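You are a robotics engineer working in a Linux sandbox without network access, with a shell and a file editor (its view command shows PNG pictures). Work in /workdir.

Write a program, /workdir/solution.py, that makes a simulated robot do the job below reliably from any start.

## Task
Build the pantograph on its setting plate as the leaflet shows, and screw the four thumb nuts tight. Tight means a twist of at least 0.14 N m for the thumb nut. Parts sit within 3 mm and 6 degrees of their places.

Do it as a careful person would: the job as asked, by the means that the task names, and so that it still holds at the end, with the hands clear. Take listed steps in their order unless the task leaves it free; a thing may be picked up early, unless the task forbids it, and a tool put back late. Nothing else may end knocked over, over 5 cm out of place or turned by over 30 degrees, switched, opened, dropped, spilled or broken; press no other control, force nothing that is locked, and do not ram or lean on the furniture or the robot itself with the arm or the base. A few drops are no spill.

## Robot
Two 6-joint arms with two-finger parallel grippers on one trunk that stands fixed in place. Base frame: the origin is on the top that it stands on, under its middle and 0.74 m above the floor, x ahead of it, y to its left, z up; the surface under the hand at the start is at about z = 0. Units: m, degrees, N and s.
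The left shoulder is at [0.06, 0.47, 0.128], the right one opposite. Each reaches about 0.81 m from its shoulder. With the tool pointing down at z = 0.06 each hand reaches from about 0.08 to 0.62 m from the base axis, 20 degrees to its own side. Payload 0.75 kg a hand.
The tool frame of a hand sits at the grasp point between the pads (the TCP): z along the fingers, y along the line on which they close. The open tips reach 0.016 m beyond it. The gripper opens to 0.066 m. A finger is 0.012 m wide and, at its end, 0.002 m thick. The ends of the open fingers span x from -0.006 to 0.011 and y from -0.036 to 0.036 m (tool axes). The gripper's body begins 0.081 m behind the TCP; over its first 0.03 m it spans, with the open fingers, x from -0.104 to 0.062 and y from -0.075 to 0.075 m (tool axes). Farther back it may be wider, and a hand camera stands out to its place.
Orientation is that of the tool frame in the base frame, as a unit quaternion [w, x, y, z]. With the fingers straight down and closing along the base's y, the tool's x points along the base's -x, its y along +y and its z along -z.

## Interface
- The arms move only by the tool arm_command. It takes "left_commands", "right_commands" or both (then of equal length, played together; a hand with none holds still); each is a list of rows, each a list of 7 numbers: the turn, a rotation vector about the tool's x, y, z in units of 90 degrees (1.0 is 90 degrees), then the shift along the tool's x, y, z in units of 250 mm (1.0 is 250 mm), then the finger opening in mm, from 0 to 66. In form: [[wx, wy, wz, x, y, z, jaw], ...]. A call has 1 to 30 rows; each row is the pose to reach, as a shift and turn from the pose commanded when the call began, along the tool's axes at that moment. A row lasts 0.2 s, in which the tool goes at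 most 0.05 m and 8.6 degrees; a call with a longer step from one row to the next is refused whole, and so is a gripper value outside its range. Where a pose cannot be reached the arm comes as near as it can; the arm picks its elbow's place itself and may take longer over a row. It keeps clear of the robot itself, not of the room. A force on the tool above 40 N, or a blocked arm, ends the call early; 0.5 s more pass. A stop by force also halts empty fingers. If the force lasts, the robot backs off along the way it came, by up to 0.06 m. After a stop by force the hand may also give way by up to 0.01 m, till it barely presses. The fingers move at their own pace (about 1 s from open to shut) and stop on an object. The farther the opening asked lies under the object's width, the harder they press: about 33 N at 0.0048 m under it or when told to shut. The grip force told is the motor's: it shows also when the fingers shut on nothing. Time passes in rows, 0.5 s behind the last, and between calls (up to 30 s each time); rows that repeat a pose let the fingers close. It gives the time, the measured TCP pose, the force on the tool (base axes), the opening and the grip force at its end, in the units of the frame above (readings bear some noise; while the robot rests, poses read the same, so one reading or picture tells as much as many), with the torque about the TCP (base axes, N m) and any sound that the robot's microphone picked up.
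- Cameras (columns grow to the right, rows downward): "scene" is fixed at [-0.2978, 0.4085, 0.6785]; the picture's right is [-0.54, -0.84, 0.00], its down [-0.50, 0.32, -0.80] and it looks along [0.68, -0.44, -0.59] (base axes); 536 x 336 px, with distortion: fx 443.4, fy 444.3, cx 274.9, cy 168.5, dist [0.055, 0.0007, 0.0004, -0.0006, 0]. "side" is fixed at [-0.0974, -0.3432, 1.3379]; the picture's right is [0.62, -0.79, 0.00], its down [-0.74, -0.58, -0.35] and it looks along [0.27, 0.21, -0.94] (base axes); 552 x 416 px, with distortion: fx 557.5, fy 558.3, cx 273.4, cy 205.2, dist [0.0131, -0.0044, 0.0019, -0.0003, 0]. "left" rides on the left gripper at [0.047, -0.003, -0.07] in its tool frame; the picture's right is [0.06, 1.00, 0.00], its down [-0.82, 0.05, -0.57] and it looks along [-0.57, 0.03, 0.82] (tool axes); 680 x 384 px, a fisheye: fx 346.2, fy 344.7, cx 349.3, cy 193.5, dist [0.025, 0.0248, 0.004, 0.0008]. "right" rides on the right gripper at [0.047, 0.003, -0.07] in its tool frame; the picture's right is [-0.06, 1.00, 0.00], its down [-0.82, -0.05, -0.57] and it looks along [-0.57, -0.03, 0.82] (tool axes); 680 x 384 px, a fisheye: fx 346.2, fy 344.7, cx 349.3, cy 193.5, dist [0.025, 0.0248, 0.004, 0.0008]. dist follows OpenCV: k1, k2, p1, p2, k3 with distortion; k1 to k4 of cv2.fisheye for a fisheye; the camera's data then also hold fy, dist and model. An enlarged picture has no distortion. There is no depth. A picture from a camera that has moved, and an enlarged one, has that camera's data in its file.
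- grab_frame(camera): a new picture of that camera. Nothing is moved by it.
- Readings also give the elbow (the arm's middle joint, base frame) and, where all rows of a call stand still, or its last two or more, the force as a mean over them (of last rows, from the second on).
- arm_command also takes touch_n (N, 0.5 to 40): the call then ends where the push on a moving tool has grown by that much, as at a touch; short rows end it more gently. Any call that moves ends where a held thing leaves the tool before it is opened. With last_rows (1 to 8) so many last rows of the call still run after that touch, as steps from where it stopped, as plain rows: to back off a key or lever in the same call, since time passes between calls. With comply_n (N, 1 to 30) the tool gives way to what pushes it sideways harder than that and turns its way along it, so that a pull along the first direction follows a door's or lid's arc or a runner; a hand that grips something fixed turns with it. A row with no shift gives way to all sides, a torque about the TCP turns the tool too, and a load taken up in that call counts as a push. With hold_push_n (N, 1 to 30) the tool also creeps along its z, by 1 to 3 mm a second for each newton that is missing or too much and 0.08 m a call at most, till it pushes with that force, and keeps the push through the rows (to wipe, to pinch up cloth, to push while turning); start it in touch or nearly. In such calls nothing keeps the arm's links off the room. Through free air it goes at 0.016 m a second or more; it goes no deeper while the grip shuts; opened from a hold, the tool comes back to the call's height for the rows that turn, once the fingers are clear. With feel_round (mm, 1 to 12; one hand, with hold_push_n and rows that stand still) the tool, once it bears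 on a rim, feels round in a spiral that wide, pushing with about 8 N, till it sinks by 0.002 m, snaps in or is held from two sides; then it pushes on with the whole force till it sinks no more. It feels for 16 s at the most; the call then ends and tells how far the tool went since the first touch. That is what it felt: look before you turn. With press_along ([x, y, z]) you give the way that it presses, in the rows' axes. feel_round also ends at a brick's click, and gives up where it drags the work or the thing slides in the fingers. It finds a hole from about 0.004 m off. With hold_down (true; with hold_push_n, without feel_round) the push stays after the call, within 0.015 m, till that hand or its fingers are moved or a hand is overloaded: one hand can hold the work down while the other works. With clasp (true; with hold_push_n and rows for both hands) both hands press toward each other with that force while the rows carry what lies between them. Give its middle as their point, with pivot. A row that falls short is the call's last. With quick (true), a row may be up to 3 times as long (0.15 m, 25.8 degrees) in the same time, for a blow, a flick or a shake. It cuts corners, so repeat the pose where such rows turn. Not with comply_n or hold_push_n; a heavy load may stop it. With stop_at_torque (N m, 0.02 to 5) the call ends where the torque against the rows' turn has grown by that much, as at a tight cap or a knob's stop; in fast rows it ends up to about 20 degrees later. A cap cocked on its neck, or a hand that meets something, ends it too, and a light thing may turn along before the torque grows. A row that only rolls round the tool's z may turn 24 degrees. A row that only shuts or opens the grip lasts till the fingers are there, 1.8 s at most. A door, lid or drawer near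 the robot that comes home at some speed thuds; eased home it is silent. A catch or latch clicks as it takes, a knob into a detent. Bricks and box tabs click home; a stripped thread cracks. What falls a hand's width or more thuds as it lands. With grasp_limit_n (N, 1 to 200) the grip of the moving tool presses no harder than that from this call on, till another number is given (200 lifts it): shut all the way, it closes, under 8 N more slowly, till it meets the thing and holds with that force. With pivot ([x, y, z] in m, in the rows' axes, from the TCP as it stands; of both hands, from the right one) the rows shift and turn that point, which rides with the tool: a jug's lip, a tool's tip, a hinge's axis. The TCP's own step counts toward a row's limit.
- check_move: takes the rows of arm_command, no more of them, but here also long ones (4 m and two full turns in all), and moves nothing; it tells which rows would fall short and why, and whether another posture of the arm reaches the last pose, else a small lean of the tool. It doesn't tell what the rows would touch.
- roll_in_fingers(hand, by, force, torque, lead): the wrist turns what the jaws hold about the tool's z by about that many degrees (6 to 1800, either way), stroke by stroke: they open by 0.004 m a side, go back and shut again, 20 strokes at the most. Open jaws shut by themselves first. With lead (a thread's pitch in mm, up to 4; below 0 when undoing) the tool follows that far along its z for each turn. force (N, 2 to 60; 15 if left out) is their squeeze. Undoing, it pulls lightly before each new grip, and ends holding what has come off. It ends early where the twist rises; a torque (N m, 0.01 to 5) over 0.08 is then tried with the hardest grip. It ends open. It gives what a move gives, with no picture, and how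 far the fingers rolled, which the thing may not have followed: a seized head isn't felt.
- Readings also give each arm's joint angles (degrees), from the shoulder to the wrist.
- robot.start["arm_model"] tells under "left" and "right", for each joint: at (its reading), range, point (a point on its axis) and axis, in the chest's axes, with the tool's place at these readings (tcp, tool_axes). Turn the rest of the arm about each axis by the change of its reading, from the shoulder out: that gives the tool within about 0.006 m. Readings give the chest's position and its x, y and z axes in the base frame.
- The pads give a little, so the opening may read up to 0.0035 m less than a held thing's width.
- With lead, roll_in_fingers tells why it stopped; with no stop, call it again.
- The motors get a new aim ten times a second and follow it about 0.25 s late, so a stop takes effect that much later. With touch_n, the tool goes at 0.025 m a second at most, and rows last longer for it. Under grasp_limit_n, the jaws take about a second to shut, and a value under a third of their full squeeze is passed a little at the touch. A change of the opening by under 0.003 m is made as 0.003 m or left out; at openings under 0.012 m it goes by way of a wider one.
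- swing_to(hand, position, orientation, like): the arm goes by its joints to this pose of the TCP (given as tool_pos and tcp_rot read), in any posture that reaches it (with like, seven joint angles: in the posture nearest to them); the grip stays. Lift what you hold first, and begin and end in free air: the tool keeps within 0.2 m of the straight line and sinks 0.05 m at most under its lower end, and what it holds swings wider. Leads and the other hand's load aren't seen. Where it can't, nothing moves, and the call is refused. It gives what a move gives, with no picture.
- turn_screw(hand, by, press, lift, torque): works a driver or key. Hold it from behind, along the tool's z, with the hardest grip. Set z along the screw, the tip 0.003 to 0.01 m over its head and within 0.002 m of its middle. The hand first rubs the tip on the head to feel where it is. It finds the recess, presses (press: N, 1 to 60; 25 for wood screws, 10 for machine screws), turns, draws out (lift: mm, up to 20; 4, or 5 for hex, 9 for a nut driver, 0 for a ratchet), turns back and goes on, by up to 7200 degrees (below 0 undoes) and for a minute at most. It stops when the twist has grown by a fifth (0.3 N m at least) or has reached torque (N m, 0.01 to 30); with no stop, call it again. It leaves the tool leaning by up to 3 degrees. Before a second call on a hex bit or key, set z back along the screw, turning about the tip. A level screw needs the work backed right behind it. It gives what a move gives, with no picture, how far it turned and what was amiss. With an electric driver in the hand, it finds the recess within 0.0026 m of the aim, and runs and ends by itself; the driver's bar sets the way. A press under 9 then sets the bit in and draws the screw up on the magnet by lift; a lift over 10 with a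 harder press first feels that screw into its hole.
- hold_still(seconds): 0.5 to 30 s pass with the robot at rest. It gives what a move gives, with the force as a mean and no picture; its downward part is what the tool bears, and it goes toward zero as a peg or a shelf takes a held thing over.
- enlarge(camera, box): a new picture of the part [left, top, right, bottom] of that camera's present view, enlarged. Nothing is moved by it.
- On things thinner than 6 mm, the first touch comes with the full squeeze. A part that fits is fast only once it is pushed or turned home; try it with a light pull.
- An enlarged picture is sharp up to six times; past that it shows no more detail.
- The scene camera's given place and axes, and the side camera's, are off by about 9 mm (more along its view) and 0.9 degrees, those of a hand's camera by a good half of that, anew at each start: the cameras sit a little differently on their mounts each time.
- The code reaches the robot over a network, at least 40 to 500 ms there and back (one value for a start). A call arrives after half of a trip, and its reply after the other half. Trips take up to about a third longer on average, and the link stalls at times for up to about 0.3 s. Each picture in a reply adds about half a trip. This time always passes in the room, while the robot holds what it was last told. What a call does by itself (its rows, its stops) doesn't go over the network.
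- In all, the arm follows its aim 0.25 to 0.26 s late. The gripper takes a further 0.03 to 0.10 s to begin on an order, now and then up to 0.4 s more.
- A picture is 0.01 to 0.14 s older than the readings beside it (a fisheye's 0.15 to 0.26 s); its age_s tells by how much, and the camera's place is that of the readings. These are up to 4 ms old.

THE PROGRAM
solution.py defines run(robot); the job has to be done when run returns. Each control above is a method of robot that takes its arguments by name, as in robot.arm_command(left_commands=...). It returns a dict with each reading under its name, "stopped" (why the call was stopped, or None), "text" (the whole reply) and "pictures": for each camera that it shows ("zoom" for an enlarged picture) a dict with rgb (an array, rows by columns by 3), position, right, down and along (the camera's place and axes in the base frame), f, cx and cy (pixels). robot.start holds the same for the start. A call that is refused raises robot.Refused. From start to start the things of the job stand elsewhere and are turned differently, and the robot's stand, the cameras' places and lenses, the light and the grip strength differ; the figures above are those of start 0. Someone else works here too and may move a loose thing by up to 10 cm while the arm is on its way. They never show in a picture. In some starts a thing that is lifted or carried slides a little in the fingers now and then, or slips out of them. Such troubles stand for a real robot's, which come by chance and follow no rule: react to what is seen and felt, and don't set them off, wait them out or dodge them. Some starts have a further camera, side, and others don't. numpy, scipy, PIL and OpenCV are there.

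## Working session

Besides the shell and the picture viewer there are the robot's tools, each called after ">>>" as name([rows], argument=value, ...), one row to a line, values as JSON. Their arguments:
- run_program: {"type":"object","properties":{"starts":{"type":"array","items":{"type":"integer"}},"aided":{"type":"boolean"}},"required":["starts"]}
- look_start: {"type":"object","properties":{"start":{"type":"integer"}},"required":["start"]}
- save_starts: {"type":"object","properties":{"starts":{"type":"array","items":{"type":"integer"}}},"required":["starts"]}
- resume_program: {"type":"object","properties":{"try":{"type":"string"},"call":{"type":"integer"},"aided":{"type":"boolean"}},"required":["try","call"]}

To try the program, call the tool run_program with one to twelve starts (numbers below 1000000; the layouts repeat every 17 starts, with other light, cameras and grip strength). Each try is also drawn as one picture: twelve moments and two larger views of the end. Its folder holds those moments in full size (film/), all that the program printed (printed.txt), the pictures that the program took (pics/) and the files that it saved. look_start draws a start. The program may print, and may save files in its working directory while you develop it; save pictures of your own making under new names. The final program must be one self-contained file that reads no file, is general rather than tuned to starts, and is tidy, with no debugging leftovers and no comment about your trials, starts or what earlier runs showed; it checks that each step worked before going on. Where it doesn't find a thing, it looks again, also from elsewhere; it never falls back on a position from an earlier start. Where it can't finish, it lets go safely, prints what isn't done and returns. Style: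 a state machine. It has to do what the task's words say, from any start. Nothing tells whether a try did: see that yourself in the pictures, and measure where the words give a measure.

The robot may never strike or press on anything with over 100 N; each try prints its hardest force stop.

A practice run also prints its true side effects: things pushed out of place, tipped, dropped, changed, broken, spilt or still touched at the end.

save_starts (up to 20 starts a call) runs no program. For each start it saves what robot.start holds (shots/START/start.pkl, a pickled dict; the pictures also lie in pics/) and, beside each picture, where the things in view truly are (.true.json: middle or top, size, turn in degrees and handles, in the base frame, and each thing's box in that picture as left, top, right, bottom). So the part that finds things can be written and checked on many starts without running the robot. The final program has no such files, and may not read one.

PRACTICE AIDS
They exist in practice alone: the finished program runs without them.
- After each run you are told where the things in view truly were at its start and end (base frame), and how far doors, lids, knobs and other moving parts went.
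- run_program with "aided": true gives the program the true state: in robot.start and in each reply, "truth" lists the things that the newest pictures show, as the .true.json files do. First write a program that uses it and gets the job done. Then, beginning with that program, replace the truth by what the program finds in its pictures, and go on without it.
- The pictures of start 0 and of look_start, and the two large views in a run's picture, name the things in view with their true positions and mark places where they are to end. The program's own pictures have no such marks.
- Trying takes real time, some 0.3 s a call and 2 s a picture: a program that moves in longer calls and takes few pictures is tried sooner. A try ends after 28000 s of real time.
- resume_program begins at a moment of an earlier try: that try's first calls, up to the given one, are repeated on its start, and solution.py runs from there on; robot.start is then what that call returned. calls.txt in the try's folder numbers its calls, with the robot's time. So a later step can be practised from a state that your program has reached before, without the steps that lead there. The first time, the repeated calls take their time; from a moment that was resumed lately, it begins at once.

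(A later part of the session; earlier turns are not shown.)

```bash
cd /workdir && cat src/s90_main.py; cat dev/h.py dev/skip.py dev/x.py dev/a21.py dev/base.py dev/ed.py; cat sm lg
```

```text
# ---------------------------------------------------------------- the state machine

class Builder:
    """Builds the pantograph. Each state is a method that returns the next state."""

    PATIENCE = 90  # states that one step of the leaflet may take

    def __init__(self, robot):
        self.robot = robot
        self.arms = [Arm(robot, name) for name in ("left", "right")]
        self.scene, self.jobs = Scene(), leaflet_jobs()
        self.arm, self.job, self.part, self.leg = self.arms[0], None, None, None
        self.grip = None  # the tool's pose in the frame of the part that it holds
        self.stance = None
        self.patience = self.PATIENCE

    def run(self, state):
        while state and self.patience > -12:
            self.patience -= 1
            state = self.step(state)
        left = [job.name for job in self.jobs if not job.done]
        print("Not done: " + ", ".join(left) if left else "The pantograph is built and its nuts are tight.")

    def step(self, state):
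        try:
            return state()
        except (Mishap, self.robot.Refused) as mishap:
            print(f"{state.__name__}: {mishap}")
            return self.recover

    def use(self, arm):
        if arm is not self.arm:
            park(self.arm, self.scene)
            self.arm = arm
        return arm

    def arm_to_see(self, points, far):
        costs = [viewpoints(arm, points, far, self.scene.obstacles())[1].min(initial=np.inf)
                 + (arm is not self.arm) for arm in self.arms]
        return self.arms[np.argmin(costs)] if np.isfinite(min(costs)) else None

    def find_plate(self):
        for arm in self.arms:
            arm.swing(arm.calibration.base() @ hand_down((0.30, arm.side * 0.50, 0.25), 0))
        views = []
        for arm in self.arms[::-1]:
            tour = calibrate(arm, np.eye(4))
            arm.tint = board_tint(tour[0])
            views += tour[:4]
            if arm is not self.arm:
                park(arm, self.scene)
        self.scene.fixtures += [(robot_shape(), self.arm.calibration.base()),
                                (leaflet_slab(), find_leaflet(views) @ turn("y", 27))]
        return self.survey

    def survey(self):
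        self.sweep(BARS, (0, 0.3, RAILS), 0.15)
        self.sweep((POST, NUT), (-0.06, -0.3, BOARD), 0.3)
        return self.choose

    def lacking(self, kinds):
        return [kind for kind in kinds if sum(part.kind is kind for part in self.scene.parts)
                < sum(job.kind is kind for job in self.jobs)]

    def sweep(self, kinds, focus, reach):
        """Look over the table, outward from a place, till no part of these kinds is missing."""
        x, y = (a.ravel() for a in np.meshgrid(np.arange(-0.36, 0.22, 0.03), np.arange(-0.57, 0.58, 0.03)))
        cells = np.stack([x, y, ground(np.stack([x, y], -1))], -1)
        cells = cells[(length(cells - focus) < reach) & (gaps(cells, self.scene.fixtures[1:], floor=-1) > 0.01)]
        cells, views = cells[np.argsort(length(cells - focus))], []
        while len(cells) and self.lacking(kinds):
            patch, cells = cells[length(cells - cells[0]) < 0.14], cells[1:]
            arm = self.arm_to_see(patch, 0.27)
            try:
                look_from(self.use(arm or self.arm), self.scene, patch, 0.27)
            except NoWay:
                continue
            views.append(self.arm.look())
            sight_setting(self.arm, views[-1], self.scene.occluders()[1:])
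            if kinds[0].is_bar:
                self.scene.take_in_bars(views[-3:])
            else:
                self.scene.take_in(views[-1])
            cells = cells[~self.scene.in_view(views[-1], cells)]

    def choose(self):
        """Take up the first step that is not done, with the handiest part for it."""
        job = next((job for job in self.jobs if not job.done), None)
        if job and job is not self.job:
            self.job, self.part, self.patience = job, None, self.PATIENCE
        if not job or self.patience < 0:
            return self.retire
        if self.scene.plate_lost:
            return self.find_plate_again
        if job.part:
            return self.verify
        if not self.scene.loose(job.kind):
            return self.search
        self.part = min(self.scene.loose(job.kind), key=self.effort)
        return self.inspect

    @property
    def place(self):
        return self.scene.plate @ self.job.seat

    def effort(self, part):
        obstacles = self.scene.obstacles(part)
        costs = pick_costs(self.arms, part, obstacles).min(0)
        direct = (costs + grasp_costs(self.arms, part.kind, self.place, obstacles, part.kind.likes).min(0)).min()
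        return (min(direct, 5 + costs.min(), 12) + length(part.middle - self.place[:3, 3])
                + 3 * part.failures - 6 * (part is self.part))

    def find_plate_again(self):
        points = apply(self.scene.plate, PLATE.hull())
        look_from(self.use(self.arms[self.arm is self.arms[0]]), self.scene, points, 0.3)
        sight_plate(self.arm.look(), self.scene)
        return self.choose

    def search(self):
        self.sweep((self.job.kind,), self.part.middle if self.part else (0, 0, 0), 1.0)
        if not self.scene.loose(self.job.kind):
            self.scene.phantoms = []
            self.patience -= 20
            raise Mishap(f"no {self.job.kind.name} to be seen")
        return self.choose

    def inspect(self):
        """Find the chosen part's pose from two sides and plan its way."""
        part, scene, views = self.part, self.scene, []
        fars = (0.24, 0.22) if part.kind.is_bar else (0.19, 0.15)
        arm = self.use(self.arm_to_see(part.points, fars[0]) or self.arm)
        for far in fars:
            look_from(arm, scene, part.points, far, views)
            if not views and not part.kind.is_bar:
                scene.take_in(arm.look())
                if part not in scene.parts:
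                    return self.search
            views.append(arm.look(None if part.kind.is_bar else ball(part.middle, 0.035)))
        if part.kind.is_bar:
            fit = fit_bar(views, part.kind, part.T, scene.occluders(part))
        else:
            fit = locate(views, part.kind, part.middle, scene.occluders(part))
        if fit.support < 0.55:
            scene.parts.remove(part)
            scene.phantoms.append(part.middle)
            return self.search
        part.T = at_rest(part.kind, fit.T)
        self.leg = plan(self.arms, part, self.place, scene.obstacles(part))
        return self.pick

    def pick(self):
        part, leg = self.part, self.leg
        arm, kind = self.use(leg.arm), part.kind
        arm.jaw = kind.opening
        part.bad_holds.append(part.T @ leg.like @ leg.grasp)
        travel(arm, backed_off(part.bad_holds[-1], 0.04), self.scene.obstacles())
        fit = refit([picture_of(arm, part)], part, self.scene, pose(p=part.middle),
                    spread((0.3, 0.3, 0.5 if kind.is_bar else 3), (2, 2, 0.2)))
        if fit.support < 0.5:
            raise Mishap(f"the {kind.name} is no longer where it was")
        part.T = fit.T
        tool = part.T @ leg.like @ leg.grasp
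        arm.settle(backed_off(tool, 0.011), 1.2 * MM)
        if arm.sink(tool, way_out(tool)) > 3 * MM:
            raise Mishap(f"the fingers do not get down beside the {kind.name}")
        arm.set_jaw(0)
        if not arm.holds(kind):
            raise Mishap(f"the fingers did not close on the {kind.name}")
        self.grip = inverse(part.T @ leg.like) @ arm.tool
        self.grip = leg.grasp @ twist(untwist(inverse(leg.grasp) @ self.grip) * (0, 1, 0, 1, 0, 1))
        arm.slide(backed_off(arm.tool, 0.03))
        return self.carry

    def goal(self):
        """The tool pose that brings the held part to the end of its leg."""
        kind = self.part.kind
        tools = (self.place if self.leg.final else self.leg.goal) @ kind.likes @ self.grip
        cost = hold_cost(self.arm, tools, kind.opening, self.scene.obstacles(self.part))
        cost = np.minimum(cost, 8 + self.arm.strain(tools))
        if not np.isfinite(cost.min()):
            raise Mishap(f"the {kind.name} cannot be put there as it is held")
        return tools[(cost + length(self.arm.calibration.joints(tools) - self.arm.q) / 300).argmin()]

    def sight_grip(self):
        """See how the part sits in the fingers now; gives whether it was found there."""
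        arm, part = self.arm, self.part
        part.T = arm.tool @ inverse(self.grip)
        if not arm.holds(part.kind):
            raise Mishap(f"the {part.kind.name} is no longer in the fingers")
        view = picture_of(arm, part)
        sigmas = spread((0.3, 2, 0.3), (2, 0.3, 1)) if part.kind.is_bar else spread((0.7, 6, 0.7), (2, 0.3, 2))
        for wider in (1, 3):
            fit = refit([view], part, self.scene, arm.tool @ shift(z=0.011), sigmas * (1, wider, 1, wider, 1, wider))
            if fit.support > 0.55:
                part.T, self.grip = fit.T, inverse(fit.T) @ arm.tool
                return True
        return False

    def carry(self):
        depth = self.job.depth if self.leg.final else 0
        load = apply(inverse(self.grip), self.part.kind.points)
        travel(self.arm, raised(self.goal(), depth + 0.025), self.scene.obstacles(self.part), load)
        self.part.bad_holds = []
        return self.seat if self.leg.final else self.set_down

    def set_down(self):
        self.sight_grip()
        self.arm.settle(raised(self.goal(), 8 * MM), 3 * MM)
        self.arm.sink(raised(self.goal(), -1 * MM))
        self.let_go()
        return self.choose

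    def let_go(self):
        arm, part = self.arm, self.part
        part.T, self.grip = arm.tool @ inverse(self.grip), None
        arm.guess_aim()
        arm.set_jaw(part.kind.opening)
        arm.slide(backed_off(arm.tool, 0.04))

    def seat(self):
        arm, job = self.arm, self.job
        for x, y in ((0, 0), (0, 0), (1.5, 0), (-1.5, 0), (0, 1.5), (0, -1.5)):
            if not self.sight_grip():
                raise Mishap(f"the {job.name} does not sit in the fingers as it should")
            sight_plate(arm.look(), self.scene)
            goal = shift(x * MM, y * MM) @ self.goal()
            arm.settle(raised(goal, job.depth + 4 * MM), 0.5 * MM)
            if arm.sink(goal) < max(job.depth - 2.5 * MM, job.depth / 2):
                self.let_go()
                return self.verify
            arm.slide(raised(goal, job.depth + 0.02))
        raise Mishap(f"the {job.name} does not go into its place")

    def verify(self):
        """Look from two sides at the part that was let go in its place."""
        part, job, scene, views, eyes = self.part, self.job, self.scene, [], []
        seats = raised(job.seat @ part.kind.likes, -job.screwed)
        seat = seats[distance(scene.plate @ seats, part.T)[1].argmin()]
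        part.T, part.job, job.part = scene.plate @ seat, job.name, part
        for _ in range(2):
            look_from(self.arm, scene, part.points, 0.22 if part.kind.is_bar else 0.15, views)
            views.append(self.arm.look())
            sight_plate(views[-1], scene)
            eyes.append(inverse(scene.plate) @ views[-1].pose)
        views[0].pose, seat = scene.plate @ eyes[0], part.T
        fit = refit(views, part, scene, seat, spread(3, 2))
        part.T, higher = fit.T, (fit.T - seat)[2, 3]
        on_thread = job.screwed > 0 and abs(higher) > 1.5 * MM
        far, turned = distance(raised(seat, higher * on_thread), fit.T)
        if fit.support < 0.55 or far > 2 * MM or turned > 4:
            if not job.screwed:
                job.part = part.job = None
            job.tight = False
            raise Mishap(f"the {job.name} does not sit in its place")
        if on_thread:
            job.screwed, job.tight = np.clip(job.screwed - higher, 0.1 * MM, THREAD), False
        job.done = job.kind is not NUT or job.tight
        return self.choose if job.done else self.reach_nut

    def sight_nut(self):
        """See where the nut is on its stud; gives the tool pose from which to turn it."""
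        part = self.part
        part.T = shift(*part.T[:2, 3], NUT_SEAT + THREAD - self.job.screwed)
        fit = refit([picture_of(self.arm, part)], part, self.scene, part.T, spread((1, 1, 0.1), (1.5, 1.5, 0.3)))
        if fit.support < 0.5:
            raise Mishap("the nut is not seen on its stud")
        part.T = fit.T
        return turning_pose(self.arm, part)

    def reach_nut(self):
        """Bring the open fingers of the nearer arm down round the nut."""
        part = self.part
        arm = self.use(min(self.arms, key=lambda arm: max(length((part.middle - arm.shoulder)[:2]), 0.55)
                           + MM * (arm is not self.arm)))
        arm.jaw = NUT.opening
        travel(arm, raised(turning_pose(arm, part), 0.035), self.scene.obstacles())
        tool = self.sight_nut()
        arm.settle(raised(tool, 0.016), 0.6 * MM)
        arm.sink(tool)
        self.stance = Stance(arm)
        self.stance.aim()
        return self.turn_nut

    def turn_nut(self):
        """One stroke: a long one while the thread is surely free, after that a careful one."""
        arm, job, nut, stance = self.arm, self.job, self.part, self.stance
        free = 0 if job.met else (THREAD - job.screwed) / PITCH * 360 - 40
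        arm.set_jaw(0, 20 if free > 20 else 200)
        stance.bear_down()
        angle = arm.q[5]
        if grips_well(arm, nut) and free > 20:
            job.met = arm.roll(min(free, STROKE_ANGLE), 14, 0.1)
        elif grips_well(arm, nut):
            job.met, job.tight = False, stance.draw_tight(nut)
        job.screwed = THREAD if job.tight else min(job.screwed + PITCH * (arm.q[5] - angle) / 360, THREAD)
        stance.aim()
        arm.set_jaw(NUT.opening)
        return self.leave_nut if job.tight else self.turn_back

    def turn_back(self):
        """Make ready for the next stroke, and see that the hand still stands true round the nut."""
        self.part.T[2, 3] = NUT_SEAT + THREAD - self.job.screwed
        self.stance.turn_back(tip_height(turning_pose(self.arm, self.part)))
        centred = length((self.arm.tool - self.sight_nut())[:2, 3]) < 1.8 * MM
        return self.turn_nut if centred else self.leave_nut

    def leave_nut(self):
        self.arm.slide(raised(self.arm.tool, 0.035))
        return self.verify if self.job.tight else self.reach_nut

    def recover(self):
        """After a mishap, get the hand clear and what it holds safely down."""
        arm, part, held = self.arm, self.part, self.grip is not None
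        if len(self.scene.fixtures) == 1:
            return self.find_plate if self.patience > self.PATIENCE - 10 else None
        if part:
            part.failures += 1
        if held:
            part.T = arm.tool @ inverse(self.grip)
            if arm.width > 4 * MM:
                return self.put_away if self.leg.final else self.lower
            self.grip = None
            self.scene.parts.remove(part)
        arm.set_jaw(max(arm.jaw, part.kind.opening if part else 0))
< truncated lines 325-396 >
...arms: q = a.q; a.take(robot.start); e += np.abs(a.q - q).max()
            key = (round(e / 2), round(abs(h[0] - t), 1), -os.path.getmtime(f))
            if best is None or key < best[0]: best = (key, b, h, f)
    DEV.t, DEV.calls = best[2][:2]
    if hasattr(DEV, 'file'):
        DEV.calls = DEV.call
        for a in best[1].arms: a.guess_aim(); a.jaw = min(a.width, a.WIDEST)
    for a in best[1].arms:
        a.__dict__.setdefault('sag', a.lag(a.q)[0])
        if not hasattr(a.chain, 'zeros'): a.chain.signs = np.array([-a.side, 1, 1, -a.side, 1, -a.side]); a.chain.zeros = np.array([0, 78.79, 11.21, .035, .035, -.047])
    for old, new in zip(best[1].jobs, leaflet_jobs()): old.__dict__ = {**new.__dict__, **old.__dict__, **({} if old.part else dict(seat=new.seat, depth=new.depth))}
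    best[1].scene.__dict__ = {**Scene().__dict__, **best[1].scene.__dict__}
    for p in best[1].scene.parts: p.__dict__ = {**Part(p.kind, p.T).__dict__, **p.__dict__}
    best[1].robot = robot; best[1].__dict__.setdefault('patience', 70)
    for j in best[1].jobs: j.done = j.done or (j.part is not None and j.kind is not NUT)
    log('restored', best[3], "key", best[0][:2])
    return best[1], best[2][2]
def overlay(views, shape, T, others, tag):
    if not DEV.pics: return
    ims = []
    for v in views:
        im = (255 * (v.rgb[:, :, ::-1] / 255.) ** .7).astype(np.uint8).copy()
        rows = visible_edges(v, shape, T, others); uv, _ = project_edges(v, T, rows)
        for p, ok in zip(uv, v.shows(uv)):
            if ok: cv2.circle(im, tuple(int(round(a * 16)) for a in p), 12 if v.fisheye else 22, (0, 255, 0), -1, cv2.LINE_AA, 4)
        ims.append(cv2.resize(im, None, fx=480 / im.shape[0], fy=480 / im.shape[0], interpolation=cv2.INTER_AREA))
    cv2.imwrite('o%04d_%s_%s.jpg' % (DEV.calls, DEV.state, tag), np.hstack(ims))
def show(T): return '%s %s' % (T[:3, 3] * 1e3, np.degrees(rotvec(T[:3, :3])))
def keep(views, **k):
    if DEV.pics: pickle.dump(dict(views=[{**v.__dict__, 'blurred': {}, 'hidden': np.packbits(v.hidden), 'rgb': cv2.imencode('.png', v.rgb)[1]} for v in views], **k), open('v%04d_%s.pkl' % (DEV.calls, DEV.state), 'wb'))
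def parts_of(scene): return [(p.kind.name, p.T, p.job) for p in scene.parts]
_refit, _locate, _nudge, _plan, _step, _fit_bar = refit, locate, Arm.aim_joints, plan, Builder.step, fit_bar
def refit(views, part, scene, frame, sigmas, *a, **k):
    f = _refit(views, part, scene, frame, sigmas, *a, **k); d = untwist(inverse(frame) @ f.T @ inverse(part.T) @ frame)
    log('  refit', part.kind.name, 'sup %.2f n %d' % (f.support, f.count), 'moved', d[3:] * 1e3, np.degrees(d[:3]))
    keep(views, kind=part.kind.name, T=part.T, frame=frame, sigmas=sigmas, parts=parts_of(scene), fit=f.T)
    overlay(views, part.kind.shape, f.T, scene.occluders(part), 'refit'); return f
def locate(views, kind, point, others):
    f = _locate(views, kind, point, others)
    log('  locate', kind.name, 'sup %.2f n %d' % (f.support, f.count), 'at', apply(f.T, kind.middle) * 1e3, 'tilt %.1f gap %.1f' % (angle_between(f.T[:3, 2], UP), hovering(kind, f.T) * 1e3))
    keep(views, kind=kind.name, point=point, parts=parts_of(DEV.b.scene), fit=f.T)
    overlay(views, kind.shape, f.T, others, 'locate'); return f
def nudge(arm, T, *a, **k):
    _nudge(arm, T, *a, **k); DEV.trace.append('%.1f,%.1f,%.1f' % tuple((arm.tool[:3, 3] - DEV.goal[:3, 3]) * 1e3))
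DEV.trace = []; DEV.goal = np.eye(4)
def traced(f):
    def g(arm, T, *a, **k):
        DEV.goal = T; DEV.trace = []; r = f(arm, T, *a, **k)
        log('  ' + f.__name__, ' '.join(DEV.trace[1::2] if f.__name__ == 'settle' else DEV.trace), 'j2 %.0f' % arm.q[2], 'rot', np.degrees(rotvec(arm.tool[:3, :3] @ T[:3, :3].T)), 'F', DEV.last[arm.name + '_contact_force']); return r
    return g
Arm.aim_joints = nudge; Arm.sink = traced(Arm.sink); Arm.settle = traced(Arm.settle)
_sight_plate = sight_plate
def sight_plate(view, scene, *a):
    _sight_plate(view, scene, *a); T = scene.plate; p = DEV.b.job.seat[:3, 3]
    log('  plate at seat', (apply(T, p) - p) * 1e3, np.degrees(rotvec(T[:3, :3])))
    overlay([view], PLATE, T, scene.occluders()[1:], 'plate')
def plan(arms, part, job, obstacles):
    l = _plan(arms, part, job, obstacles); t = part.T @ l.like @ l.grasp
    log('  plan', DEV.b.job.name, l.arm.name, 'part', show(part.T), 'lean %.0f' % angle_between(t[:3, 2], -UP), 'FINAL' if l.final else 'to ' + show(l.goal)); return l
def step(b, state):
    DEV.state = state.__name__; DEV.b = b
    if DEV.calls and DEV.state != 'test': snapshot(b, DEV.state)
    if DEV.stop and DEV.stop(b, DEV.state): log('dev stop'); return None
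    log(DEV.state, b.job.name if b.job else '', b.arm.name, 'w %.1f' % (b.arm.width * 1e3)); r = _step(b, state)
    if DEV.state in ('survey', 'search'):
        for p in b.scene.parts: log('    ', p.kind.name, p.middle * 1e3, 'tilt %.0f' % angle_between(p.T[:3, 2], UP), p.job or '')
    return r
Builder.step = step
def run(robot):
    robot = Proxy(robot)
    if robot.start['time_s'] > 0: b, state = restore(robot)
    else: b, state = Builder(robot), 'find_plate'
    b.run(getattr(b, getattr(DEV, 'first', state)))
    log('end; cpu %.0f' % (time.process_time() - DEV.cpu))
def fit_bar(views, kind, T, others, *a):
    f = _fit_bar(views, kind, T, others, *a)
    if DEV.state == 'inspect':
        log('  fit_bar', kind.name, 'sup %.2f n %d' % (f.support, f.count), show(T), '->', show(f.T)); overlay(views, kind.shape, f.T, others, 'bar')
    return f

def _tip(a): return ((apply(a.tool, [0, 0, .016]) - np.r_[DEV.b.part.middle[:2], NUT_SEAT]) * 1e3).round(1)
_roll = Arm.roll
def roll(a, *k):
    t0, w0, j = _tip(a), a.width, a.q[5]; m0 = DEV.last[a.name + '_torque'][2]; r = _roll(a, *k); L = DEV.last
    log('  roll', t0, '->', _tip(a), 'by %.0f' % (a.q[5] - j), 'MET' if r else '', 'w %.1f %.1f' % (w0 * 1e3, a.width * 1e3), 'g', L[a.name + '_grip_force'], 'Mz', m0, L[a.name + '_torque'][2], L.get('sound', ''))
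    return r
Arm.roll = roll

_draw_tight, _aim = Stance.draw_tight, Stance.aim
def draw_tight(s, nut):
    a = s.arm; out = []; t0 = _tip(a); j = a.q[5]
    def f(s, *k): _aim(s, *k); out.append('%.0f:%.2f/%.1f' % (a.q[5] - j, a.twist, _tip(a)[2]))
    Stance.aim = f
    try: r = _draw_tight(s, nut)
    finally: Stance.aim = aim; log('  draw', t0, '->', _tip(a), 'w %.1f' % (a.width * 1e3), ' '.join(out[-9:]))
    return r
DEV.heights = []
def aim(s, *k):
    h = _tip(s.arm)[2]; _aim(s, *k); DEV.heights += ['(%.1f)' % h] * ('%.1f' % h not in DEV.heights[-1:]) + ['%.1f' % _tip(s.arm)[2]]
Stance.draw_tight, Stance.aim = draw_tight, aim
_turn_nut = Builder.turn_nut
def turn_nut(b):
    a = b.arm; t0 = _tip(a); DEV.heights.append('|'); r = _turn_nut(b)
    log('  stroke', ' '.join(DEV.heights), t0[:2], 'lean %.1f j2 %.0f' % (angle_between(a.tool[:3, 2], -UP), a.q[2]), 'screwed %.2f' % (b.job.screwed * 1e3)); DEV.heights = []; return r
Builder.turn_nut = turn_nut
_reach = Builder.reach_nut
def reach_nut(b):
    if b.job.name == 'nut B': return _reach(b)
    b.job.done = True; return b.choose
Builder.reach_nut = reach_nut
def test(b):
    a = b.use(b.arms[0]); a.jaw = .05; nut = b.part; nut.T = shift(*nut.T[:3, 3]); tp = turning_pose(a, nut)
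    log(a.chain.links, a.chain.shoulder, a.chain.zeros, b.arms[1].chain.links, b.arms[1].chain.zeros)
    for dz, roll, back in ((.035, 0, .02), (.035, 0, .01), (.035, 0, .006), (.035, 0, .003), (.035, 0, 0), (.035, 0, -.003), (.035, 0, .006), (.008, 0, 0), (.07, 0, .005), (.07, 0, .015)):
        travel(a, shift(-back, back) @ raised(tp, dz) @ turn('z', roll), b.scene.obstacles(nut)); L = DEV.last
        qr = (np.delete(L['left_joint angles'], 2) - a.chain.zeros) * a.chain.signs
        log('POSE', dz, back, a.q, 'read-q', qr - a.q, 'aim', a.chain.joints(a.aim)[1:3], 'F', L['left_contact_force'], 'tool', a.tool[:3, 3] * 1e3)
        refit([picture_of(a, nut)], nut, b.scene, nut.T, spread((1, 1, 0.1), (4, 4, 3)))
Builder.test = test; DEV.first = 'test'
exec(open('/workdir/dev/base.py').read())
def fix(b):
    b.scene.__dict__ = {**Scene().__dict__, **b.scene.__dict__}
    b.scene.fixtures[1]=(robot_shape(),b.scene.fixtures[1][1])
    for p in b.scene.parts: p.__dict__ = {**Part(p.kind, p.T).__dict__, **p.__dict__}
    return b
def show(T): return '%s %s' % ((T[:3, 3] * 1e3).round(0), np.degrees(rotvec(T[:3, :3])).round(0))
if __name__=='__main__':
  for f in sys.argv[1:]:
    b=fix(state(f)); p=b.part
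    for i in range(3):
        t=time.time(); l=plan(b.arms,p,b.place,b.scene.obstacles(p)); tool=p.T@l.like@l.grasp
        print(show(p.T),l.arm.name,'lean %.0f'%angle_between(tool[:3,2],-UP),l.arm.calibration.joints(tool).round(0),'FINAL' if l.final else show(l.goal),'%.1fs'%(time.time()-t))
        if l.final: break
        p.T=l.goal
import numpy as np, cv2, glob, pickle, json, time, os, sys, copy
from scipy.spatial.transform import Rotation
from scipy.optimize import least_squares
np.set_printoptions(precision=2,suppress=True,linewidth=200)
def load(*names):
    for n in names:
        f=glob.glob(f'/workdir/src/{n}*.py')[0]; exec(compile(open(f).read(),f,'exec'),globals())
load(*[os.path.basename(f)[:3] for f in sorted(glob.glob('/workdir/src/s[0-8]*.py'))])
def pic(view,z=1,g=.7):
    im=(255*(view.rgb[:,:,::-1]/255.)**g).astype(np.uint8)
    if z!=1: im=cv2.resize(im,None,fx=z,fy=z,interpolation=cv2.INTER_CUBIC)
    return np.ascontiguousarray(im)
def draw(view,shape,T,others=(),im=None,col=(0,255,0),z=1,r=14):
    if im is None: im=pic(view,z)
    rows=visible_edges(view,shape,T,others); uv,n=project_edges(view,T,rows)
    for p,ok in zip(uv,view.shows(uv)):
        if ok: cv2.circle(im,tuple(int(round(((a+.5)*z-.5)*16)) for a in p),r,col,-1,cv2.LINE_AA,4)
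    return im
def sheet(ims,cols,size=None,f='/workdir/tmp/a.png'):
    if size: ims=[cv2.resize(i,size,interpolation=cv2.INTER_AREA) for i in ims]
    ims=list(ims)+[np.zeros_like(ims[0])]*(-len(ims)%cols)
    cv2.imwrite(f,np.vstack([np.hstack(ims[i:i+cols]) for i in range(0,len(ims),cols)]))
def label(im,t,y=16,s=.5): cv2.putText(im,t,(4,y),0,s,(0,0,0),3); cv2.putText(im,t,(4,y),0,s,(255,255,255),1); return im
class Fake:
    def __init__(s,n=0): s.start=pickle.load(open(f'/workdir/shots/{n}/start.pkl','rb'))
def unstrip(d):
    v=View.__new__(View); v.__dict__.update(d); v.blurred={}; return v
def dataset(path):
    d=pickle.load(open(f'/workdir/runs/{path}/log.pkl','rb'))
    for e in d['log']:
        v=unstrip(e['view']); v.rgb=cv2.imdecode(v.rgb,1); v.hidden=np.zeros(v.rgb.shape[:2],np.uint8); e['v']=v
    return d
def calibrated(path):
    d=dataset(path); r=pickle.load(open(f'/workdir/runs/{path}/recal.pkl','rb')); d['W']=r['W']
    for e,(P,T) in zip(d['log'],r['poses']):
        e['v'].pose=P; e['tool']=T
        for s in (-1,1): e['v'].hide(apply(T,finger_outline(e['width'],s)),.006)
    return d
SETS=['010_start52','010_start70','011_start34','011_start88','011_start142','011_start161','011_start236']
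def state(f):
    class U(pickle.Unpickler):
        def persistent_load(s,p): return None if p=='robot' else globals()[p]
        def find_class(s,m,n): return globals()[n] if n in globals() and not m.startswith('numpy') else super().find_class(m,n)
    if 'Builder' not in globals(): load('s90')
    fh=open(f,'rb'); pickle.load(fh); return U(fh).load()
def views_of(f):
    d=pickle.load(open(f,'rb')); vs=[]
    for e in d['views']:
        v=unstrip(e); v.rgb=cv2.imdecode(v.rgb,1); v.hidden=np.unpackbits(v.hidden)[:v.rgb.shape[0]*v.rgb.shape[1]].reshape(v.rgb.shape[:2]); vs.append(v)
    d['views']=vs; return d
def plot(series,title='',size=(300,260)):
    im=np.full((size[1],size[0],3),255,np.uint8); X=np.concatenate([s[0] for s in series]); Y=np.concatenate([s[1] for s in series])
    x0,x1=np.percentile(X,[1,99]); y0,y1=np.percentile(Y,[1,99]); x0-=.05*(x1-x0); x1+=.05*(x1-x0); y0-=.05*(y1-y0); y1+=.05*(y1-y0)
    f=lambda x,y:(int(30+(x-x0)/(x1-x0+1e-9)*(size[0]-35)),int(size[1]-16-(y-y0)/(y1-y0+1e-9)*(size[1]-32)))
    st=lambda r:min([s for s in (.01,.02,.05,.1,.2,.5,1,2,5,10,20,50,100,200,500) if r/s<8]+[1000])
    for x in np.arange(np.ceil(x0/st(x1-x0)),x1/st(x1-x0))*st(x1-x0): cv2.line(im,f(x,y0),f(x,y1),(120,)*3 if x==0 else (220,)*3); cv2.putText(im,'%.3g'%x,(f(x,y0)[0]-10,size[1]-3),0,.33,(0,0,0))
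    for y in np.arange(np.ceil(y0/st(y1-y0)),y1/st(y1-y0))*st(y1-y0): cv2.line(im,f(x0,y),f(x1,y),(120,)*3 if y==0 else (220,)*3); cv2.putText(im,'%.3g'%y,(0,f(x0,y)[1]+3),0,.33,(0,0,0))
    for (xs,ys),c in zip(series,((255,0,0),(0,0,255),(0,150,0),(200,0,200),(0,150,200))):
        for x,y in zip(xs,ys): cv2.circle(im,f(x,y),1,c,-1)
    cv2.putText(im,title,(30,11),0,.42,(0,0,0)); return im
def sub(f,a,b,n=1):
    import glob
    f=glob.glob(f'/workdir/src/{f}*.py')[0] if '/' not in f and f[0]=='s' and f[1].isdigit() else f
    s=open(f).read(); assert s.count(a)>=1,(f,a); assert n==0 or s.count(a)==n,(f,a,s.count(a)); open(f,'w').write(s.replace(a,b))
def between(f,a,b,new):
    import glob
    f=glob.glob(f'/workdir/src/{f}*.py')[0] if '/' not in f else f
    s=open(f).read(); i=s.index(a); j=s.index(b,i+1) if b else len(s); open(f,'w').write(s[:i]+new+s[j:])
#!/usr/bin/env python3
# short summary of dev logs: ./sm PREFIX
import sys,glob,re
pre=sys.argv[1] if len(sys.argv)>1 else sorted(glob.glob('/workdir/runs/*'))[-1].split('/')[-1][:3]
for d in sorted(glob.glob(f'/workdir/runs/{pre}*')):
    print('==',d.split('/')[-1]); out=[]; job=None; line=''
    try: L=open(d+'/log.txt').read().split('\n')
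    except OSError: continue
    for l in L:
        m=re.match(r'\[ *(\d+) #(\d+)\] (.*)',l)
        if not m: continue
        t,c,r=m.groups(); w=r.split()
        m2=re.match(r'(\w+) (.*) (left|right) w ',r)
        if m2 and not r.startswith('PRINT'):
            st,j,a=m2.groups()
            if j!=job: out.append(line); job=j; line=f'#{c} {j}:'
            line+={'inspect':' I','pick':' P','carry':'','seat':' S','verify':' V','choose':'','search':f' search#{c}','set_down':' down','reach_nut':' R','run_down':'.','turn_nut':'.','turn_back':'','leave_nut':'','tighten':'T','recover':'','survey':f' survey#{c}'}.get(st,' '+st); state=st
        elif w[0]=='PRINT': line+=f' <#{c} '+' '.join(w[1:])[:75]+'>'
        elif w[0] in('SOUND','REFUSED'): line+=f' <#{c} {r[:60]}>'
        elif w[0] in('locate','fit_bar') or (w[0]=='refit' and (state=='verify' or float(w[w.index('sup')+1])<.65)): line+=w[w.index('sup')+1][1:]
        elif w[0]=='plan': line+=' '+w[w.index('part')-1][0]+w[w.index('lean')+1]
        elif w[0]=='sink' and state=='seat': line+='s'
        elif w[0]=='draw': line+='('+w[-1].split('/')[0]+')'
        elif w[0]=='end;': line+=f' END {t}s'
    print('\n'.join(x[:int(sys.argv[2]) if len(sys.argv)>2 else 420] for x in out[1:]+[line]))
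#!/bin/bash
# show the dev log of the newest run (or of runs/$1*)
d=$(ls -d /workdir/runs/${1}*/ | tail -1); cut -c1-${2:-210} ${d}log.txt | sed 's/  */ /g'
```

```bash
cd /workdir && sed -n 320,360p src/s90_main.py; sed -n 1,45p dev/h.py; cat dev/skip.py
```

```text
            if arm.width > 4 * MM:
                return self.put_away if self.leg.final else self.lower
            self.grip = None
            self.scene.parts.remove(part)
        arm.set_jaw(max(arm.jaw, part.kind.opening if part else 0))
        if arm.tool[2, 3] < 0.1:
            arm.slide(backed_off(arm.tool, 0.04))
        return self.search if held else self.choose

    def put_away(self):
        """Choose free ground for a part that cannot go into its place as it is held."""
        arm, kind, obstacles = self.arm, self.part.kind, self.scene.obstacles(self.part)
        self.leg.final = False
        arm.slide(raised(arm.tool, 0.03))
        places = np.reshape(resting_places(kind, obstacles), (-1, 4, 4))
        costs = hold_cost(arm, places[:, None] @ kind.likes @ self.grip, kind.opening, obstacles).min(-1)
        if not np.isfinite(costs).any():
            return self.lower
        self.leg.goal = places[costs.argmin()]
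        return self.carry

    def lower(self):
        """Set the held part down on whatever lies under it."""
        self.arm.sink(raised(self.arm.tool, TABLE + 0.016 - self.arm.tool[2, 3]))
        self.let_go()
        return self.choose

    def retire(self):
        park(self.arm, self.scene)


def run(robot):
    builder = Builder(robot)
    builder.run(builder.find_plate)
# ---- development harness: logging, overlays, state snapshots for resume_program
import pickle, time, glob, io, os, json
np.set_printoptions(precision=2, suppress=True, linewidth=200)
class DEV:
    t = 0.0; calls = 0; n = 0; stop = None; state = ''; last = None; fine = True; pics = True; cpu = time.process_time()
LOG = open('log.txt', 'w')
def log(*a): print('[%5.0f #%d]' % (DEV.t, DEV.calls), *a, flush=True, file=LOG)
_print = print
def print(*a, **k):
    _print(*a, **k)
    if 'file' not in k: log('PRINT', *a)
class Proxy:
    def __init__(s, real): s.real = real; s.start = real.start; s.Refused = real.Refused
    def __getattr__(s, n):
        def f(**k):
            try: r = getattr(s.real, n)(**k)
            except s.Refused as e: log('REFUSED', n, str(e)[:150]); raise
            for l in r.get('text', '').split('\n'):
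                if 'sound' in l or 'heard' in l or 'microphone' in l: log('SOUND', l[:150])
            if r.get('truth'): DEV.truth = r['truth']
            DEV.calls += 1; DEV.t = r.get('time_s', DEV.t); DEV.last = r; return r
        return f
def _names():
    return {id(v): k for k, v in globals().items() if isinstance(v, (type, Kind, Shape))}
def snapshot(b, state):
    names = _names()
    class P(pickle.Pickler):
        def persistent_id(s, o):
            if isinstance(o, Proxy): return 'robot'
            if isinstance(o, type) and o.__name__ in globals() and globals()[o.__name__] is o and o.__module__ == Arm.__module__: return o.__name__
            if isinstance(o, (Kind, Shape)): return names.get(id(o))
    with open('state_%04d_%s.pkl' % (DEV.calls, state), 'wb') as f:
        pickle.dump((DEV.t, DEV.calls, state, [a.q for a in b.arms]), f); P(f).dump(b)
def restore(robot):
    t = robot.start['time_s']; qs = [Arm.__new__(Arm) for _ in 'lr']; best = None
    for a, n in zip(qs, ('left', 'right')): a.name = n
    for f in glob.glob('/workdir/runs/*/state_*.pkl') + glob.glob('/workdir/runs/*/*/state_*.pkl'):
        h = pickle.load(open(f, 'rb'))
        if (f.endswith(DEV.file) if hasattr(DEV, 'file') else abs(h[0] - t) < 1.5):
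            class U(pickle.Unpickler):
                def persistent_load(s, p): return robot if p == 'robot' else globals()[p]
            fh = open(f, 'rb'); pickle.load(fh); b = U(fh).load(); e = 0
            for a in b.arms: q = a.q; a.take(robot.start); e += np.abs(a.q - q).max()
            key = (round(e / 2), round(abs(h[0] - t), 1), -os.path.getmtime(f))
            if best is None or key < best[0]: best = (key, b, h, f)
_reach = Builder.reach_nut
def reach_nut(b):
    if b.job.name == 'nut B': return _reach(b)
    b.job.done = True; return b.choose
Builder.reach_nut = reach_nut
```

```bash
cd /workdir && cat src/s20_vision.py
```

```text
# ---------------------------------------------------------------- pictures and edge fitting

# How an edge shows: the step in (log R, log G, log B) from outside to inside.
ANY = (0.0, 0.0, 0.0)
LIGHTER = (0.58, 0.58, 0.58)
DARKER = (-0.58, -0.58, -0.58)
BLACKER = (-0.3, -0.5, -0.8)
YELLOWER = (0.7, 0.2, -0.9)
BLUER = (-0.9, -0.2, 0.6)
REDDER = (0.7, -0.6, -0.5)
STROKE = (9.0, 9.0, 9.0)  # a thin dark line instead of a step


class View:
    """One picture with its lens and its camera's pose."""

    def __init__(self, picture, camera):
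        self.rgb = picture["rgb"]
        self.size = np.array(self.rgb.shape[1::-1])
        self.pose = camera
        self.f = np.array([picture["f"], picture.get("fy", picture["f"])])
        self.c = np.array([picture["cx"], picture["cy"]])
        self.fisheye = picture.get("model") == "fisheye"
        self.k = np.array(picture.get("dist", np.zeros(4)), float)
        self.hidden = np.zeros(self.rgb.shape[:2], np.uint8)
        self.blurred = {}

    def bend(self, theta):
        t2 = theta * theta
        k = self.k
        return theta * (1 + t2 * (k[0] + t2 * (k[1] + t2 * (k[2] + t2 * k[3]))))

    def project(self, points):
        P = (points - self.pose[:3, 3]) @ self.pose[:3, :3]
        if self.fisheye:
            r = np.hypot(P[..., 0], P[..., 1]) + 1e-12
            theta = np.minimum(np.arctan2(r, P[..., 2]), 1.6)
            return P[..., :2] * (self.bend(theta) / r)[..., None] * self.f + self.c
        return P[..., :2] / np.maximum(P[..., 2:], 1e-3) * self.f + self.c

    def rays(self, uv):
        m = (np.asarray(uv, float) - self.c) / self.f
        d = length(m) + 1e-12
        table = np.linspace(0, 1.6, 800)
        theta = np.interp(d, self.bend(table), table) if self.fisheye else np.arctan(d)
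        ray = np.concatenate([m * (np.sin(theta) / d)[..., None], np.cos(theta)[..., None]], -1)
        return ray @ self.pose[:3, :3].T

    def on_level(self, uv, z):
        """Where the sight lines through these pixel places come down to the height z."""
        rays = self.rays(uv)
        return self.pose[:3, 3] + rays * (z - self.pose[2, 3]) / np.minimum(rays[..., 2:], -1e-3)

    def hide(self, outline, margin):
        """Mask what lies behind a closed outline in space."""
        shares = np.linspace(0, 1, 12, endpoint=False)[:, None, None]
        dense = (outline + shares * (np.roll(outline, -1, 0) - outline)).transpose(1, 0, 2)
        polygon = np.rint(np.clip(self.project(dense.reshape(-1, 3)), -2e4, 2e4)).astype(np.int32)
        cv2.fillPoly(self.hidden, [polygon], 1)
        cv2.polylines(self.hidden, [polygon], True, 1, max(1, int(2 * margin * self.f[0])))

    def log_colour(self, sigma):
        sigma = max(sigma, 0.6)
        if sigma not in self.blurred:
            smooth = cv2.GaussianBlur(self.rgb.astype(np.float32), (0, 0), sigma)
            self.blurred[sigma] = np.log(smooth + 20.0)
        return self.blurred[sigma]

    def shows(self, uv, border=2):
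        """Which pixel places lie inside the picture and are not behind a finger."""
        inside = ((uv > border) & (uv < self.size - 1 - border)).all(-1)
        ij = np.clip(np.rint(uv), 0, self.size - 1).astype(int)
        return inside & (self.hidden[ij[..., 1], ij[..., 0]] == 0)


def pixels(view, mrad):
    return max(round(mrad * view.f[0] / 500) / 2, 1.0)


def sample(image, uv):
    """Bilinear samples at a 2-D array of pixel places."""
    uv = uv.astype(np.float32)
    return cv2.remap(image, uv[..., 0], uv[..., 1], cv2.INTER_LINEAR,
                     borderMode=cv2.BORDER_REPLICATE)


class Shape:
    """A rigid thing of boxes and upright cylinders, with rims and strokes on its faces.

    edges() gives rows of: point, tangent, direction to the inside, look.
    """

    def __init__(self, step):
        self.step = step
        self.boxes, self.cylinders, self.marks = [], [], []
        self.low, self.high = np.full(3, np.inf), np.full(3, -np.inf)

    def enclose(self, low, high):
        self.low = np.minimum(self.low, np.array(low) * MM)
        self.high = np.maximum(self.high, np.array(high) * MM)

    def box(self, low, high, look, crease=ANY):
        self.boxes.append((np.array(low, float) * MM, np.array(high, float) * MM, look, crease))
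        self.enclose(low, high)

    def cylinder(self, x, y, z0, z1, r, look, crease=ANY):
        self.cylinders.append((np.array([x, y, z0, z1, r]) * MM, look, crease))
        self.enclose((x - r, y - r, z0), (x + r, y + r, z1))

    def line(self, a, b, inside, look, step=None):
        count = max(2, int(round(np.linalg.norm(b - a) / (step or self.step))))
        rows = np.empty((count, 12))
        rows[:, :3] = a + (np.arange(count)[:, None] + 0.5) / count * (b - a)
        rows[:, 3:] = np.r_[unit(b - a), inside, look]
        return rows

    def circle(self, x, y, z, r, look, count=12):
        count = max(count, int(round(2 * np.pi * r / self.step)))
        a = (np.arange(count) + 0.5) * 2 * np.pi / count
        out = np.stack([np.cos(a), np.sin(a), 0 * a], 1)
        return np.hstack([[x, y, z] + r * out, np.cross(UP, out), -out, np.tile(look, (count, 1))])

    def mark_line(self, a, b, inside, look, step=None, facing=1):
        rows = self.line(np.array(a) * MM, np.array(b) * MM, inside, look, step)
        self.marks.append((rows, facing))

    def mark_circle(self, x, y, z, r, look, facing=1, count=12):
        self.marks.append((self.circle(x * MM, y * MM, z * MM, r * MM, look, count), facing))

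    def box_edges(self, eye, low, high, look, crease):
        ends = (low, high)
        for along, i, j in ((0, 1, 2), (1, 0, 2), (2, 0, 1)):
            for si, sj in ((0, 0), (0, 1), (1, 0), (1, 1)):
                a = low.copy()
                a[i], a[j] = ends[si][i], ends[sj][j]
                sees_i = (eye[i] - a[i]) * (2 * si - 1) > 0
                sees_j = (eye[j] - a[j]) * (2 * sj - 1) > 0
                style = crease if sees_i and sees_j else look
                if (sees_i or sees_j) and style is not None:
                    b = a.copy()
                    b[along] = high[along]
                    inside = np.zeros(3)
                    inside[i], inside[j] = 1 - 2 * si, 1 - 2 * sj
                    yield self.line(a, b, inside, style)

    def cylinder_edges(self, eye, size, look, crease):
        x, y, z0, z1, r = size
        if look is None:
            return
        for z, sign in ((z0, -1), (z1, 1)):
            rows = self.circle(x, y, z, r, look)
            sees_side = ((rows[:, :3] - eye) * rows[:, 6:9]).sum(1) > 0
            rows[:, 8] = -sign
            if (eye[2] - z) * sign <= 0:
                yield rows[sees_side]
            elif crease is None:
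                yield rows[~sees_side]
            else:
                rows[sees_side, 9:] = crease
                yield rows
        away = np.hypot(eye[0] - x, eye[1] - y)
        if away > r * 1.05:
            middle = np.arctan2(eye[1] - y, eye[0] - x)
            for a in middle + np.arccos(r / away) * np.array([-1, 1]):
                out = np.array([np.cos(a), np.sin(a), 0])
                yield self.line([x, y, z0] + r * out, [x, y, z1] + r * out, -out, look)

    def edges(self, eye):
        parts = [rows for rows, facing in self.marks if (eye[2] - rows[0, 2]) * facing > 0]
        for box in self.boxes:
            parts.extend(self.box_edges(eye, *box))
        for cylinder in self.cylinders:
            parts.extend(self.cylinder_edges(eye, *cylinder))
        rows = np.vstack(parts)
        return rows[~self.covers(rows[:, :3], eye, -0.1 * MM)]

    def covers(self, points, eye, grow):
        """Which sight lines from the points to the eye pass through this shape."""
        d = eye - points
        d = np.where(np.abs(d) < 1e-9, 1e-9, d)
        hit = np.zeros(len(points), bool)
        for low, high, _, _ in self.boxes:
            a, b = (low - grow - points) / d, (high + grow - points) / d
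            hit |= np.maximum(np.minimum(a, b).max(1), 0) < np.minimum(np.maximum(a, b).min(1), 1)
        for (x, y, z0, z1, r), _, _ in self.cylinders:
            a, b = (z0 - grow - points[:, 2]) / d[:, 2], (z1 + grow - points[:, 2]) / d[:, 2]
            first, last = np.maximum(np.minimum(a, b), 0), np.minimum(np.maximum(a, b), 1)
            flat = points[:, :2] - [x, y]
            s = -(flat * d[:, :2]).sum(1) / (d[:, :2] ** 2).sum(1)
            nearest = flat + np.clip(s, first, np.maximum(first, last))[:, None] * d[:, :2]
            hit |= (first < last) & (np.linalg.norm(nearest, axis=1) < r + grow)
        return hit

    def hull(self):
        """Points along the edges of the boxes and round the rims of the cylinders."""
        points = []
        for low, high, _, _ in self.boxes:
            for x in np.linspace(low[0], high[0], int((high - low)[0] / 0.02) + 2):
                points += [(x, y, z) for y in (low[1], high[1]) for z in (low[2], high[2])]
        for (x, y, z0, z1, r), _, _ in self.cylinders:
            around = np.radians(np.arange(0, 360, 30 if r > 0.01 else 90))
            points += [(x + r * np.cos(a), y + r * np.sin(a), z) for a in around for z in (z0, z1)]
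        return np.array(points)

    def gap(self, points):
        """How far points lie outside this shape (below zero: inside)."""
        gaps = [np.maximum(low - points, points - high) for low, high, _, _ in self.boxes]
        for (x, y, z0, z1, r), _, _ in self.cylinders:
            gaps.append(np.stack([length(points[..., :2] - [x, y]) - r,
                                  np.maximum(z0 - points[..., 2], points[..., 2] - z1)], -1))
        return np.min([length(np.maximum(d, 0)) + np.minimum(d.max(-1), 0) for d in gaps], 0)


def visible_edges(view, shape, T, others=()):
    """Edge samples of a shape at T that other (shape, pose, margin) triples leave free."""
    eye = view.pose[:3, 3]
    rows = shape.edges(apply(inverse(T), eye))
    for other, place, margin in others:
        back = inverse(place)
        rows = rows[~other.covers(apply(back @ T, rows[:, :3]), apply(back, eye), margin)]
    return rows


def project_edges(view, T, rows):
    """Pixel places and inward picture normals of edge samples; T may be a stack of poses."""
    uv = view.project(apply(T, rows[:, :3]))
    along = unit(view.project(apply(T, rows[:, :3] + 1e-4 * rows[:, 3:6])) - uv)
    inward = view.project(apply(T, rows[:, :3] + 1e-4 * rows[:, 6:9])) - uv
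    normal = np.stack([-along[..., 1], along[..., 0]], -1)
    return uv, normal * np.where((inward * normal).sum(-1) < 0, -1, 1)[..., None]


def edge_strength(outer, middle, inner, look):
    """How strongly log colours across an edge show the look that it should have."""
    step = inner - outer
    signed = (step * look).sum(-1)
    stroke = 1.7 * (np.minimum(inner, outer) - middle).sum(-1)
    plain = np.linalg.norm(step, axis=-1)
    return np.where(look[..., 0] == STROKE[0], stroke, np.where(look.any(-1), signed, plain))


def score_poses(view, poses, rows, scale, full=0.25):
    """Mean edge support, 0 to 1, of each pose at a blur of scale pixels."""
    image = view.log_colour(0.7 * scale)
    scores = []
    for i in range(0, len(poses), 500):
        uv, normal = project_edges(view, poses[i:i + 500], rows)
        colours = [sample(image, uv + k * 1.3 * scale * normal) for k in (-1, 0, 1)]
        support = np.tanh(np.maximum(edge_strength(*colours, rows[None, :, 9:]), 0) / full)
        scores.append(np.where(view.shows(uv), support, 0.15).mean(1))
    return np.concatenate(scores)


def match_edges(view, T, rows, scale):
    """Look along each sample's normal for its edge.

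    Gives the rows in view, their normals, offsets (px), strengths and which side is burnt out.
    """
    uv, normal = project_edges(view, T, rows)
    keep = view.shows(uv) & view.shows(uv + 3 * scale * normal) & view.shows(uv - 3 * scale * normal)
    rows, uv, normal = rows[keep], uv[keep], normal[keep]
    if not len(rows):
        return rows, normal, np.zeros(0), np.zeros(0), np.zeros(0)
    image = view.log_colour(0.7 * scale)
    k = np.arange(-13, 14) * 0.5 * scale
    across = uv[:, None] + k[None, :, None] * normal[:, None]
    side = 1.2 * scale * normal[:, None, ::-1] * [1, -1]
    profile = (sample(image, across) + sample(image, across + side) + sample(image, across - side)) / 3
    look = rows[:, None, 9:]
    stroke = look[..., 0] == STROKE[0]
    strength = np.where(stroke, edge_strength(profile[:, :-10], profile[:, 5:-5], profile[:, 10:], look),
                        edge_strength(profile[:, 3:-7], profile[:, 5:-5], profile[:, 7:-3], look))
    k = k[5:-5]
    a, b, c = strength[:, :-2], strength[:, 1:-1], strength[:, 2:]
    liking = np.sqrt(np.maximum(b, 0)) * np.exp(-0.5 * (k[1:-1] / (2.8 * scale)) ** 2)
    liking *= (b >= a) & (b >= c)
    n, best = np.arange(len(rows)), liking.argmax(1)
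    offset = k[best + 1] + 0.5 * scale * peak_offset(a[n, best], b[n, best], c[n, best])
    # The log picture shifts a blurred edge to its dark side; the linear one does not.
    linear = np.exp(profile).sum(-1)
    slope = np.where(stroke, -linear[:, 5:-5], np.abs(linear[:, 7:-3] - linear[:, 3:-7]))
    near = np.clip(best[:, None] + 1 + np.arange(-2, 3), 1, len(k) - 2)
    top = near[n, slope[n[:, None], near].argmax(1)]
    before, peak, after = (slope[n, top + step] for step in (-1, 0, 1))
    sharp = (peak >= np.maximum(before, after)) & (peak > 0.35 * b[n, best] * linear[n, top + 5])
    offset = np.where(sharp, k[top] + 0.5 * scale * peak_offset(before, peak, after), offset)
    burnt = np.clip((linear - 3 * 262) / 30, 0, 1)
    return (rows, normal, offset, np.where(liking[n, best] > 0, b[n, best], 0),
            burnt[n, best + 11] - burnt[n, best + 1])


def peak_offset(a, b, c):
    return np.clip(0.5 * (a - c) / np.minimum(a - 2 * b + c, -1e-6), -0.5, 0.5)


class Fit:
    """A fitted pose with its support (share of edges found) and its information matrix."""

    def __init__(self, T, support, count, information):
        self.T, self.support, self.count, self.information = T, support, count, information
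        self.merit = (support - 0.4) * count


def fit_shape(views, shape, T, scales, others=(), prior=None, faint=0.06):
    """Refine the pose T of a shape on one or more pictures.

    scales are blurs in milliradians, coarse to fine; prior is (pose, frame in it, six sigmas).
    Two more unknowns take up how far burnt-out areas bloom over their edges, and by how many
    millimetres the sight lines of the first and the last picture pass each other.
    """
    apart = unit(np.cross(*[view.pose[:3, 3] - T[:3, 3] for view in (views[0], views[-1])])) * MM
    skews, miss = np.linspace(-0.5, 0.5, len(views))[:, None] * apart, 0.0
    for mrad in scales:
        columns = []
        for view, skew in zip(views, skews):
            scale, there = pixels(view, mrad), pose(p=miss * skew) @ T
            rows = visible_edges(view, shape, T, others)
            seen, normal, offset, strength, burnt = match_edges(view, there, rows, scale)
            P = apply(there, seen[:, :3])
            uv = view.project(P)
            slope = np.stack([((view.project(P + 1e-5 * e) - uv) * normal).sum(1) / 1e-5
                              for e in T[:3, :3].T], 1)
            columns.append((np.c_[np.cross(seen[:, :3], slope), slope, burnt, slope @ (skew @ T[:3, :3])],
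                            offset, np.clip(strength / faint - 0.7, 0, 1), np.full(len(seen), scale),
                            seen[:, 9] != STROKE[0]))
        J, r, w, tolerance, sure = (np.concatenate(column) for column in zip(*columns))
        if w[sure].sum() < 8:
            return Fit(T, 0.0, sure.sum(), np.zeros((6, 6)))
        A, b = np.eye(8), np.r_[np.zeros(7), -miss]
        A[:6, :6], b[:6] = prior_terms(T, prior)
        x = np.zeros(8)
        for width in (3.0, 2.0, 1.2, 0.8, 0.6, 0.6):
            weight = w / (1 + ((r - J @ x) / (width * tolerance)) ** 2) ** 2 / tolerance ** 2
            H = J.T @ (J * weight[:, None])
            x = np.linalg.solve(H + A, J.T @ (weight * r) + b)
        T, miss = T @ twist(x[:6]), miss + x[7]
    found = (w * (np.abs(r - J @ x) < tolerance))[sure]
    return Fit(T, found.mean(), len(found), H[:6, :6] - np.outer(H[6, :6], H[6, :6]) / (H[6, 6] + 1))


def prior_terms(T, prior):
    damping = np.diag(spread(30, 50) ** -2)
    if prior is None:
        return damping, np.zeros(6)
    expected, frame, sigmas = prior
    steps = twist(1e-5 * np.vstack([np.zeros(6), np.eye(6)]))
    errors = untwist(inverse(expected @ frame) @ T @ steps @ frame) / sigmas
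    J = (errors[1:] - errors[0]).T / 1e-5
    return J.T @ J + damping, -J.T @ errors[0]


def scatter(T, frame, sigmas, count):
    """T itself and random poses round it, turned and shifted in the axes of a frame."""
    x = np.random.default_rng(count).normal(size=(count, 6)) * sigmas
    x[0] = 0
    return frame @ twist(x) @ inverse(frame) @ T


def best_pose(view, shape, poses, mrad, others=()):
    """The one of these nearby poses whose outline the picture bears out best."""
    rows = visible_edges(view, shape, poses[0], others)
    rows = rows[rows[:, 9] != STROKE[0]]
    rows = rows[::len(rows) // 150 + 1]
    return poses[score_poses(view, poses, rows, pixels(view, mrad)).argmax()]
```

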